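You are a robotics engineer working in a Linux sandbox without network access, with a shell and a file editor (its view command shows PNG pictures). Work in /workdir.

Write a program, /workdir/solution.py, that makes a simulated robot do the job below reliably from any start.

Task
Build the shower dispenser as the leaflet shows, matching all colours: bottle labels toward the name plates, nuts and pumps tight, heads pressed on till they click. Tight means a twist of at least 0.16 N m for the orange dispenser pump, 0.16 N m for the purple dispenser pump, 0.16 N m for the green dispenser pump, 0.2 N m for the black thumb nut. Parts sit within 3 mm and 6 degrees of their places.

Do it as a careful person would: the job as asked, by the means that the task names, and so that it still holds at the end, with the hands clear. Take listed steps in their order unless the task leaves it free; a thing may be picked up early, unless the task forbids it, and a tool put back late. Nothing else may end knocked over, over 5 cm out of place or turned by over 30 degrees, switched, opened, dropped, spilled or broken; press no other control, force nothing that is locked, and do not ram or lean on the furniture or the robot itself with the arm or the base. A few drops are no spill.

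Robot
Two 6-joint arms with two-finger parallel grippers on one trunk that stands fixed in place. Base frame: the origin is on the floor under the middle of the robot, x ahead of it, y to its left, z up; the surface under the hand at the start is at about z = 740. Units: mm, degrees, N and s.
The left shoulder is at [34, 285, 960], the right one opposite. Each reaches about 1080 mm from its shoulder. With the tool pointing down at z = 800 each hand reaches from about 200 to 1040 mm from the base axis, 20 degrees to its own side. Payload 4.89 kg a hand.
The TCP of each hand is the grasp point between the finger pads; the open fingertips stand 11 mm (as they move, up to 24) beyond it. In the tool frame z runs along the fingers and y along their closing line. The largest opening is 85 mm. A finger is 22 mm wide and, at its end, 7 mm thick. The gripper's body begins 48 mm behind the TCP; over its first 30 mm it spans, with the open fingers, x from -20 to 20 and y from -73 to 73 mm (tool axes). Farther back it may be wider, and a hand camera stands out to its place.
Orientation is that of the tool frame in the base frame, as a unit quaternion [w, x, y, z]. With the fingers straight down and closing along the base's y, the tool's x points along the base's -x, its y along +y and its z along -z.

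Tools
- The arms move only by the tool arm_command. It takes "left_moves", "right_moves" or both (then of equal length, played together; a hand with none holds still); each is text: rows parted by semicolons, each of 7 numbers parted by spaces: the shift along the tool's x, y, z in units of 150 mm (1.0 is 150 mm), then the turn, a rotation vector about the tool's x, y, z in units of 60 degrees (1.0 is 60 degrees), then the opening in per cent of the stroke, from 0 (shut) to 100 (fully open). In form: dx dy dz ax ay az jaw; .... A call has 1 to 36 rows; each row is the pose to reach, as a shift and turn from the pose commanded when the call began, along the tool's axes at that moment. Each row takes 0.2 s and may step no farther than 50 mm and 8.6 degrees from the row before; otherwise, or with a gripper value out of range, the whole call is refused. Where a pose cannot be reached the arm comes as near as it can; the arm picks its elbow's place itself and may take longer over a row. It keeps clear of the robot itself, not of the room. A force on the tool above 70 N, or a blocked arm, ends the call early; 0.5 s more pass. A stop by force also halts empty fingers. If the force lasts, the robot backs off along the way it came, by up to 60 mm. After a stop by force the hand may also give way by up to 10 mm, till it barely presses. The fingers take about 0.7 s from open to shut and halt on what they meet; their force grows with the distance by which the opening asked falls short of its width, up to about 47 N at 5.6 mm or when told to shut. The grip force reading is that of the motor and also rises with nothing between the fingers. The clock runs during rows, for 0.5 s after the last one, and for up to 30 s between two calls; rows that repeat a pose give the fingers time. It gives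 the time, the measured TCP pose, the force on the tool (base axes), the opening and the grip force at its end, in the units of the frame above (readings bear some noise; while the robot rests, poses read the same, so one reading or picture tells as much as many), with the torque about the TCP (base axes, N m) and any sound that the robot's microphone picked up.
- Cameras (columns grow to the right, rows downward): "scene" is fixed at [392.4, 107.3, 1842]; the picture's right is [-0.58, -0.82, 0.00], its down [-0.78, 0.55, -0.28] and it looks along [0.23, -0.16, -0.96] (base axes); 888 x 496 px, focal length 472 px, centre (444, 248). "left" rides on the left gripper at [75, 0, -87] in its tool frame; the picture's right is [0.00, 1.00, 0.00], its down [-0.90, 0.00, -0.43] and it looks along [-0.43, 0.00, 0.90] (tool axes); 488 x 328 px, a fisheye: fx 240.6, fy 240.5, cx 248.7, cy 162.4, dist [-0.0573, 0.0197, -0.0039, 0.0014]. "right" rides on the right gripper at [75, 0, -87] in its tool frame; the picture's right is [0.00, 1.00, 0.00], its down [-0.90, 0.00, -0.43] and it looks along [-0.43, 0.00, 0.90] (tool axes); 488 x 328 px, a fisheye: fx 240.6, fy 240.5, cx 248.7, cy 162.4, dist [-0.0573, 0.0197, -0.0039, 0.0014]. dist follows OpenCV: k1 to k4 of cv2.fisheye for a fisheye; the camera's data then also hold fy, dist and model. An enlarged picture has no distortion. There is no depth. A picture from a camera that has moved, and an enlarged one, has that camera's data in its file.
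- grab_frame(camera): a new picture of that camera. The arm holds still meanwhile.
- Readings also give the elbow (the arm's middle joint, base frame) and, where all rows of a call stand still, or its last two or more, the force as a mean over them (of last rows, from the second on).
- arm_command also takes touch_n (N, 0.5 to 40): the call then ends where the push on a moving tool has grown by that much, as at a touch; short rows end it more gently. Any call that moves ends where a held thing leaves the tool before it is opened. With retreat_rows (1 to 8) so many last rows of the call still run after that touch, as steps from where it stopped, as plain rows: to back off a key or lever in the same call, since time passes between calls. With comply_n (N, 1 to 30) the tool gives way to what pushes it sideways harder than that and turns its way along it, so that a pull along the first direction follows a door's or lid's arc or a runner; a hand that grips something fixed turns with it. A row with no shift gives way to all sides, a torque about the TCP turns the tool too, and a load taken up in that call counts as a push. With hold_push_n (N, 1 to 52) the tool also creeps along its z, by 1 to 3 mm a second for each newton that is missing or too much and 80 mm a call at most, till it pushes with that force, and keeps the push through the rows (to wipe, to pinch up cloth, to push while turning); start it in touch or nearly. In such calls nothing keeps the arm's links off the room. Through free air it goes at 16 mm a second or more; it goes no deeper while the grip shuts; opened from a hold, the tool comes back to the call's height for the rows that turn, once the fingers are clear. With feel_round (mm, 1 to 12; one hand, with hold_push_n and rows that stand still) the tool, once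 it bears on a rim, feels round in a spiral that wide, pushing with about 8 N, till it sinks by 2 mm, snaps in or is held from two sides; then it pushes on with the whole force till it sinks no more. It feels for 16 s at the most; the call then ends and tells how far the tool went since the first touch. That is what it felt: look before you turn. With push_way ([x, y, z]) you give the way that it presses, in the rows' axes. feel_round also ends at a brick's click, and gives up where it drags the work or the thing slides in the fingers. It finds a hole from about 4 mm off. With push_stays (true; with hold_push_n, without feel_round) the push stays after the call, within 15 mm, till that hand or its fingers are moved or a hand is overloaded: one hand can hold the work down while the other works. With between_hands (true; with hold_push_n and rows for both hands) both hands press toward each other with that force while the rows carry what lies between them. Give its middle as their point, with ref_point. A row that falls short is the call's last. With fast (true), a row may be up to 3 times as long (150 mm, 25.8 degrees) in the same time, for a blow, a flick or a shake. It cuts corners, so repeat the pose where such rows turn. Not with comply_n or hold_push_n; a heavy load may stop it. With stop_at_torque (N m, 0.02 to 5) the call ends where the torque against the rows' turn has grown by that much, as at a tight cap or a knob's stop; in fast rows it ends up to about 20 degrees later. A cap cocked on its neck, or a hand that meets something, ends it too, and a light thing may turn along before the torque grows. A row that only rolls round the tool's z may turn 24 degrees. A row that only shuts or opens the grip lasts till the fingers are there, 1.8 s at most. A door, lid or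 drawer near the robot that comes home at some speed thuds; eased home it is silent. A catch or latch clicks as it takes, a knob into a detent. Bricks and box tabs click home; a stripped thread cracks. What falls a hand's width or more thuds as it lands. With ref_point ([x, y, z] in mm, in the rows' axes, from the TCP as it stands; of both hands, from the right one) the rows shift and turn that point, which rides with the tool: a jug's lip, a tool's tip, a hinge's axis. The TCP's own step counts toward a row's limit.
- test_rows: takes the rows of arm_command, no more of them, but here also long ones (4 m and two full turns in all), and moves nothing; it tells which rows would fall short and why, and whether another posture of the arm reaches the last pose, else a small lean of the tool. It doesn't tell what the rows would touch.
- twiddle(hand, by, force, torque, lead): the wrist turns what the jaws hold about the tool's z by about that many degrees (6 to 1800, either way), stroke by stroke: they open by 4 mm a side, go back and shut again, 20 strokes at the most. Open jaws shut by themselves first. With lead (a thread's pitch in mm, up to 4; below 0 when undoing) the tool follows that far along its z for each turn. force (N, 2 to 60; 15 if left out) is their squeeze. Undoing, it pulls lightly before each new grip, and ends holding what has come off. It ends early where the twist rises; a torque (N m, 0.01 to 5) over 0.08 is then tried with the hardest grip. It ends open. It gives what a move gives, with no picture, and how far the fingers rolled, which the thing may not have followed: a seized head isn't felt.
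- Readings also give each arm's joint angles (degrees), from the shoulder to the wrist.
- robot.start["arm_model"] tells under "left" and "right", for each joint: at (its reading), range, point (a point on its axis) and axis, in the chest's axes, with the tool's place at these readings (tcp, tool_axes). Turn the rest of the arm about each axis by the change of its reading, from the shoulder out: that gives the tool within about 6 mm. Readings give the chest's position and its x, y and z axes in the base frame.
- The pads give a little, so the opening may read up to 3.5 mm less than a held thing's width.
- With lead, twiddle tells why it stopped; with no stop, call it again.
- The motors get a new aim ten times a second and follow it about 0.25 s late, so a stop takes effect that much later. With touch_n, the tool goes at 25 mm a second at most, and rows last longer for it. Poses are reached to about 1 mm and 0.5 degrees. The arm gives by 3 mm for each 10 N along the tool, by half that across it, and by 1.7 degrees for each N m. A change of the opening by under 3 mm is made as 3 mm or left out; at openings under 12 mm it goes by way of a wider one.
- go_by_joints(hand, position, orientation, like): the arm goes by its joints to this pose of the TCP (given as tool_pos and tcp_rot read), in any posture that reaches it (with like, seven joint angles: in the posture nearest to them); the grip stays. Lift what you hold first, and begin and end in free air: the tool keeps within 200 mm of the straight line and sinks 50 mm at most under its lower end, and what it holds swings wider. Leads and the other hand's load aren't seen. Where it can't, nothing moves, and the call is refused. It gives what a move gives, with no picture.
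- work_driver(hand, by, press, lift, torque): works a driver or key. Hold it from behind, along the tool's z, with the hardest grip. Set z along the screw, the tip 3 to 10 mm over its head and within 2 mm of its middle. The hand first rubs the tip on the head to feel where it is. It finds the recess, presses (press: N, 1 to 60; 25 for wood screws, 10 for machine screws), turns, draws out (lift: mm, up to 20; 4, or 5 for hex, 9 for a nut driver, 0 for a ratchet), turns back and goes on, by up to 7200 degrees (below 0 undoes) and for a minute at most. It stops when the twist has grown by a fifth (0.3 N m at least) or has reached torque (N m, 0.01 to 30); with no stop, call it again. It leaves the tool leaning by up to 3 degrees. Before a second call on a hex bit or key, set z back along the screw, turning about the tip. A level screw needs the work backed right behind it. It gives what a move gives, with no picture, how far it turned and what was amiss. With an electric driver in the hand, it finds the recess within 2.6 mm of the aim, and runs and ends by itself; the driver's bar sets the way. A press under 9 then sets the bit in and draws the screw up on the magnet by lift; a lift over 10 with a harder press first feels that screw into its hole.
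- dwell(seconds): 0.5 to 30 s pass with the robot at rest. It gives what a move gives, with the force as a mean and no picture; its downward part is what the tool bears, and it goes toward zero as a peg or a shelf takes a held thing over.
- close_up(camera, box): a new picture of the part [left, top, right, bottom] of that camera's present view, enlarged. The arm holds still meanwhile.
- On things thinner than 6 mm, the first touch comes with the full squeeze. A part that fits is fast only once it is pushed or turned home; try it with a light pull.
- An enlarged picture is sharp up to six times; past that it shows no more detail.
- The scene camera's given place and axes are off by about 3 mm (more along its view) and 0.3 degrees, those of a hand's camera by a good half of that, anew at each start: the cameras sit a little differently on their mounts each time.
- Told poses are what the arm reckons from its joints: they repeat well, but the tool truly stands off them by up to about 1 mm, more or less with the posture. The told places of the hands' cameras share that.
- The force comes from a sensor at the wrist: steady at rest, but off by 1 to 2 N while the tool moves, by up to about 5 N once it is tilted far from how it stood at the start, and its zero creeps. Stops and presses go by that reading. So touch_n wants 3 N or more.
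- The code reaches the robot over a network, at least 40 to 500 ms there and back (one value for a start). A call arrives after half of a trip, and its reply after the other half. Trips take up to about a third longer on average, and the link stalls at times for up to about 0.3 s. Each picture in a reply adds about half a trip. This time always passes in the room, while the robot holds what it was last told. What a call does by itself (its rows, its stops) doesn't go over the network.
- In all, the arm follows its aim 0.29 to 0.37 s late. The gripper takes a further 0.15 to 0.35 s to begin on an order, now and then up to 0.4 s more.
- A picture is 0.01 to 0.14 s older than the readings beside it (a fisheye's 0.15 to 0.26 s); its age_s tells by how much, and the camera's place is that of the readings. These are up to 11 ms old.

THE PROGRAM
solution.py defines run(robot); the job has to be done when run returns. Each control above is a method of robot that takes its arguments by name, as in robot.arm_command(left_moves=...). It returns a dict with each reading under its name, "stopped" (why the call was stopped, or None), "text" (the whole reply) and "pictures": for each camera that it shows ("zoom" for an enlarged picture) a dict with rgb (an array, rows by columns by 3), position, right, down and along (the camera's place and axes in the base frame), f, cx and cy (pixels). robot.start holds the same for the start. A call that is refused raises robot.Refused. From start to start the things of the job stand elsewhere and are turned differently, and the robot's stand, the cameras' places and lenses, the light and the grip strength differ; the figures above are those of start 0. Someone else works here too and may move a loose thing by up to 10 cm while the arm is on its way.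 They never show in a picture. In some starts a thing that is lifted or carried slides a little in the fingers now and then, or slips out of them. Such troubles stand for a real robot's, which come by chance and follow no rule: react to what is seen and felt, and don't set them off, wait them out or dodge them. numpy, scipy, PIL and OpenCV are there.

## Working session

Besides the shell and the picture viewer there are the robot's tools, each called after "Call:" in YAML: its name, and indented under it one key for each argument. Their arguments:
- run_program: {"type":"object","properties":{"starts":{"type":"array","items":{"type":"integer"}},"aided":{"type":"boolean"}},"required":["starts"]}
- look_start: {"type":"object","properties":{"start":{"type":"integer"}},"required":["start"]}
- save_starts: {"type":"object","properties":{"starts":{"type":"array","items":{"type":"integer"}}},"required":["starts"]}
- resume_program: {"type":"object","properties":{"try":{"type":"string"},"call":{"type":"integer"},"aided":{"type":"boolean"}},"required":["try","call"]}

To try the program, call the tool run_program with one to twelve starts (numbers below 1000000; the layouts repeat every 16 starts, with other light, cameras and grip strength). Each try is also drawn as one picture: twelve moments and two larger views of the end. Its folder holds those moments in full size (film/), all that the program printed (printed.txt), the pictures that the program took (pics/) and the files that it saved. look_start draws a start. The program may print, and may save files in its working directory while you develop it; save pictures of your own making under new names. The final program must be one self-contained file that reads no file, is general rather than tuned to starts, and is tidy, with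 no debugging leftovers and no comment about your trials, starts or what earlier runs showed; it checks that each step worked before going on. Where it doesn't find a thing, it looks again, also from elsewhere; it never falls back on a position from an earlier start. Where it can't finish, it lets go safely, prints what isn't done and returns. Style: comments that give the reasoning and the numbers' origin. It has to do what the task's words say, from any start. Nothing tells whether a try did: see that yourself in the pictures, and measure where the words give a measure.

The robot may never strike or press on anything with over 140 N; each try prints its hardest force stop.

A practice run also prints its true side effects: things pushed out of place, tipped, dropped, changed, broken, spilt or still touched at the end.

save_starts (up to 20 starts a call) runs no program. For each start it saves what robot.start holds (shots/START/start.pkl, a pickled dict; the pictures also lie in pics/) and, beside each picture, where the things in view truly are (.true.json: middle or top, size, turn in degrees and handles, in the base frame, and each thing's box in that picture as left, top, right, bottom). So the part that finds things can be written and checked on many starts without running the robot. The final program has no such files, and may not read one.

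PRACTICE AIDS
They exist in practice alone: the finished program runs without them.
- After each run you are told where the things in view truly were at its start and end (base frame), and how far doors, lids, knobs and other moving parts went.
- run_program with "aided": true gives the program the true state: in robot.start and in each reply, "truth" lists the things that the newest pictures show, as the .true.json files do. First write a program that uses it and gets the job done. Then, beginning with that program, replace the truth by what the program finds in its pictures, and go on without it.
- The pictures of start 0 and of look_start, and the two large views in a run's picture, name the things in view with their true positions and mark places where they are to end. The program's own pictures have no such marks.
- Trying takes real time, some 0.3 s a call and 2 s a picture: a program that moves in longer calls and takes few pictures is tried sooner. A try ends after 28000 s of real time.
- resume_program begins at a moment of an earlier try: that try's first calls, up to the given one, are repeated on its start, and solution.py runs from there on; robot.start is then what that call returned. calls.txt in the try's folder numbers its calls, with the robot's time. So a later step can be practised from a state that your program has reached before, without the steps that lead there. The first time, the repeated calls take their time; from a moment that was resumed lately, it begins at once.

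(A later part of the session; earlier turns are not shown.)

View /tmp/ends.png

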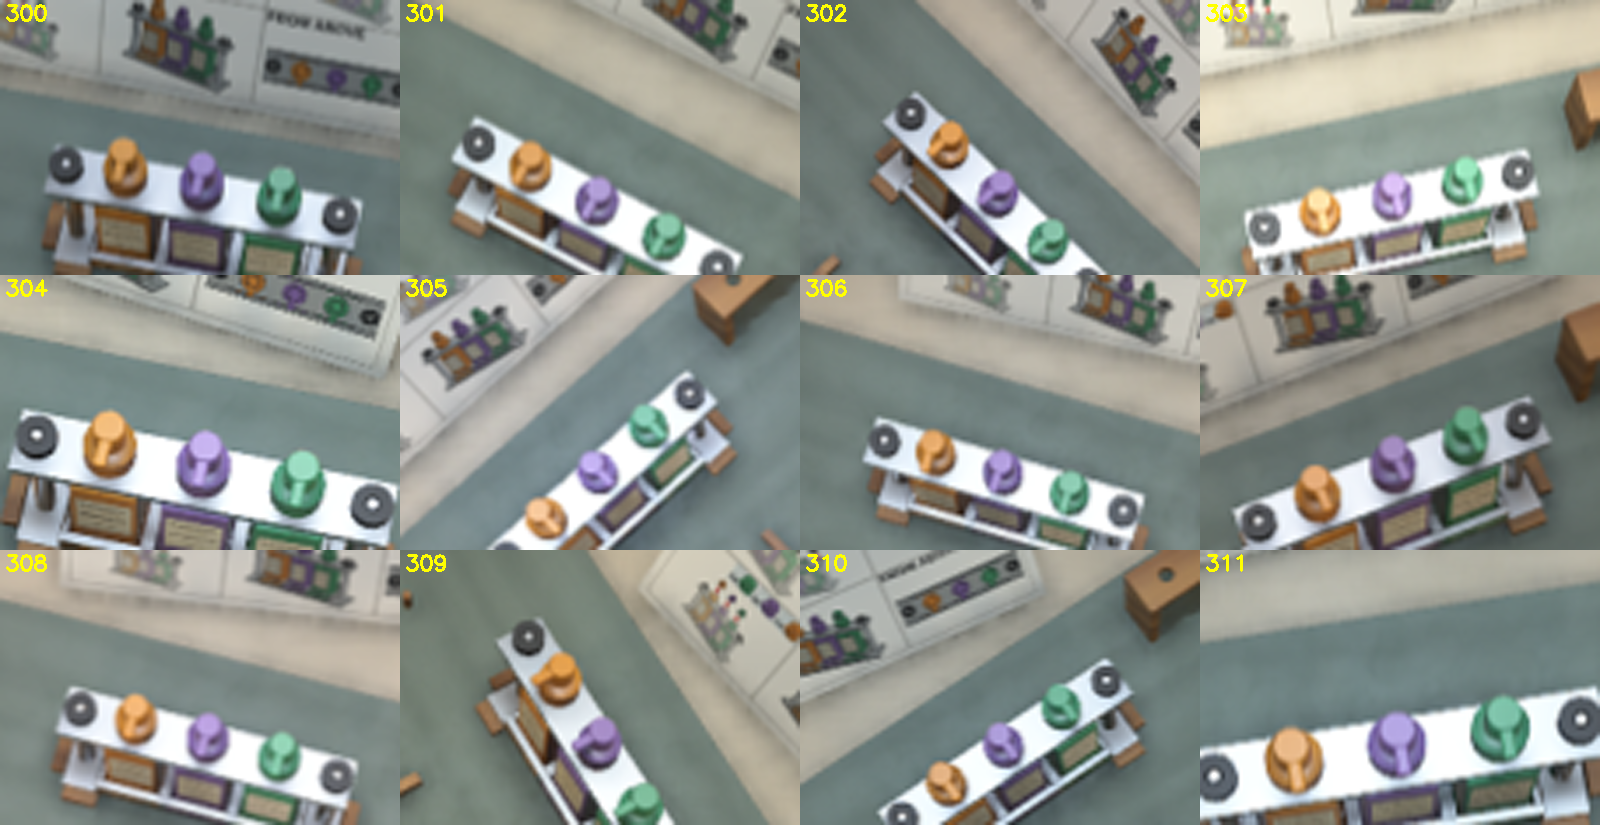

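View /workdir/runs/030_start309/film.png

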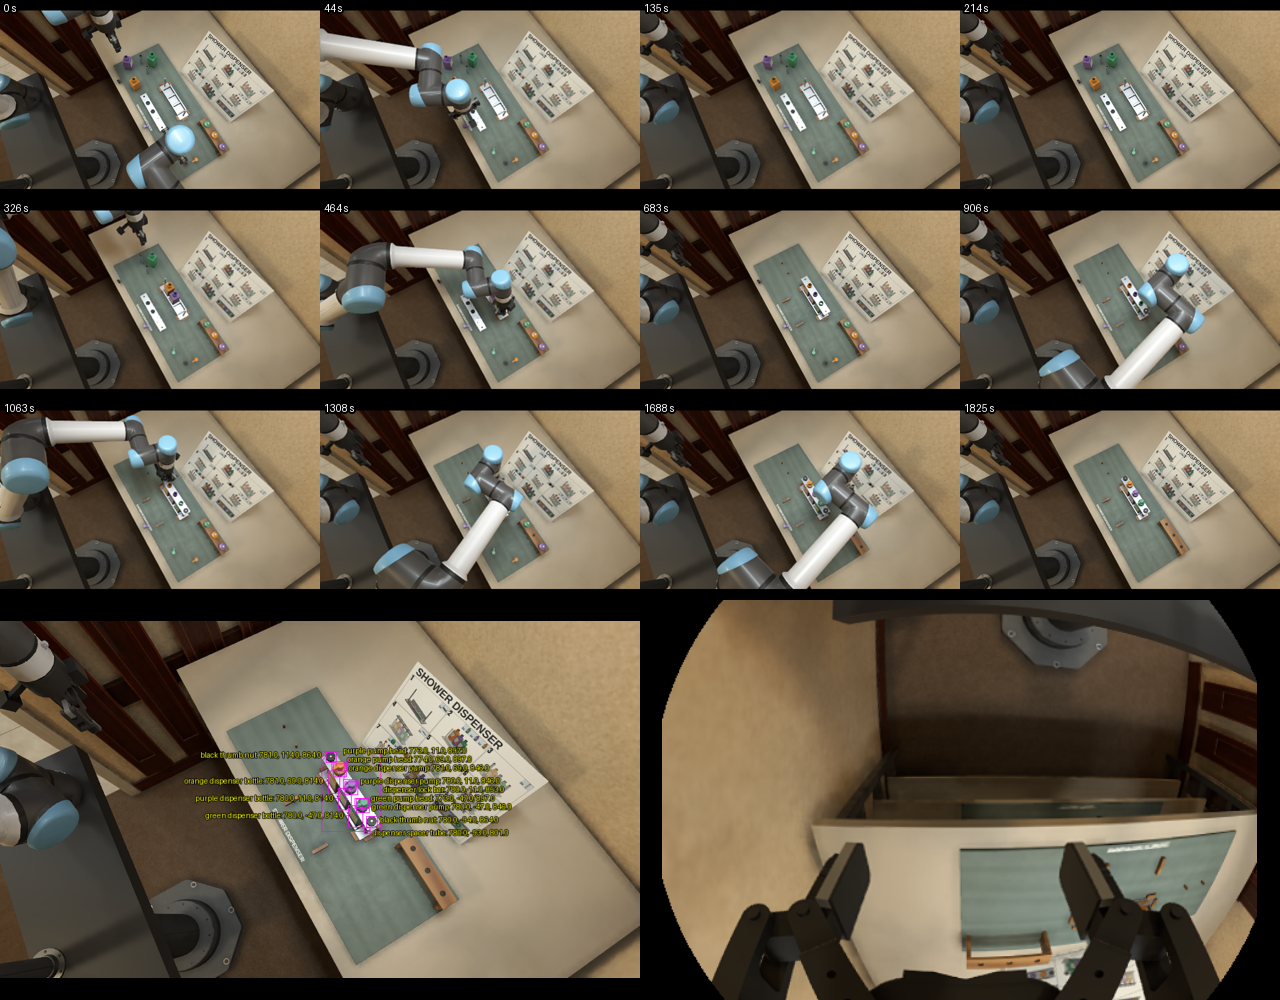

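View /workdir/runs/030_start301/film.png

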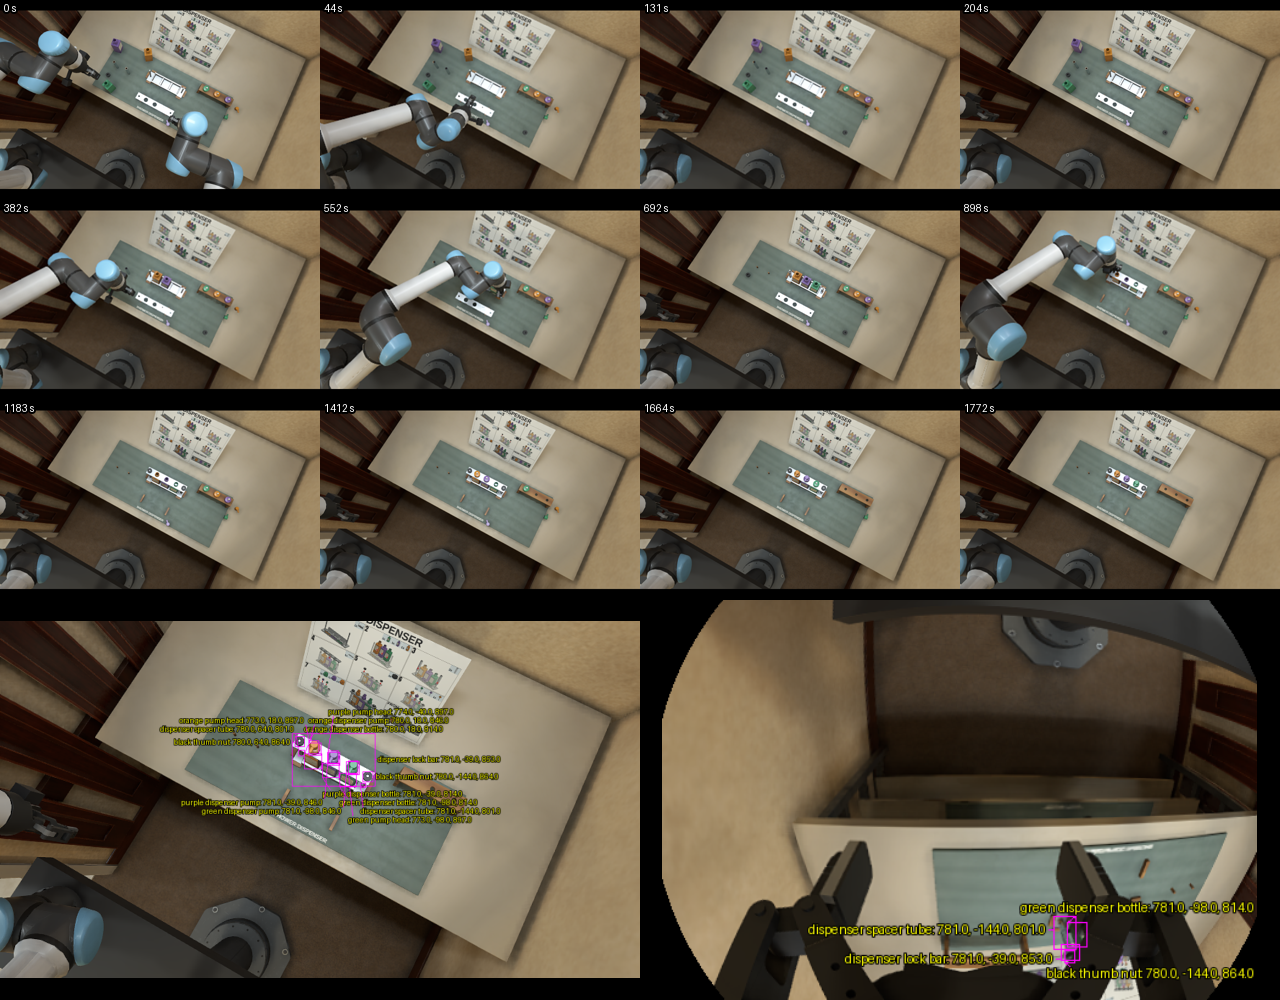

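```bash
cd /workdir; cmp solution.py runs/030_start311/solution.py && echo "same as tried"; grep -nE "^(import|from) " solution.py; grep -nEi "open\(|pickle|truth|debug|todo|trial|earlier run|practice|imwrite|imread" solution.py; grep -n "print(" solution.py
```

```text
same as tried
9:import collections
10:import contextlib
11:import copy
12:import functools
13:import heapq
14:import itertools
15:import re
17:import cv2
18:import numpy as np
19:from scipy.spatial.transform import Rotation
1683:                print(trouble)
1795:            print("passing over a sighting:", trouble)
2396:                print(f"{step.name}: {trouble}")
2412:        print(trouble)
2415:    print("Not done: " + ", ".join(undone) if undone else "The dispenser is built.")
```

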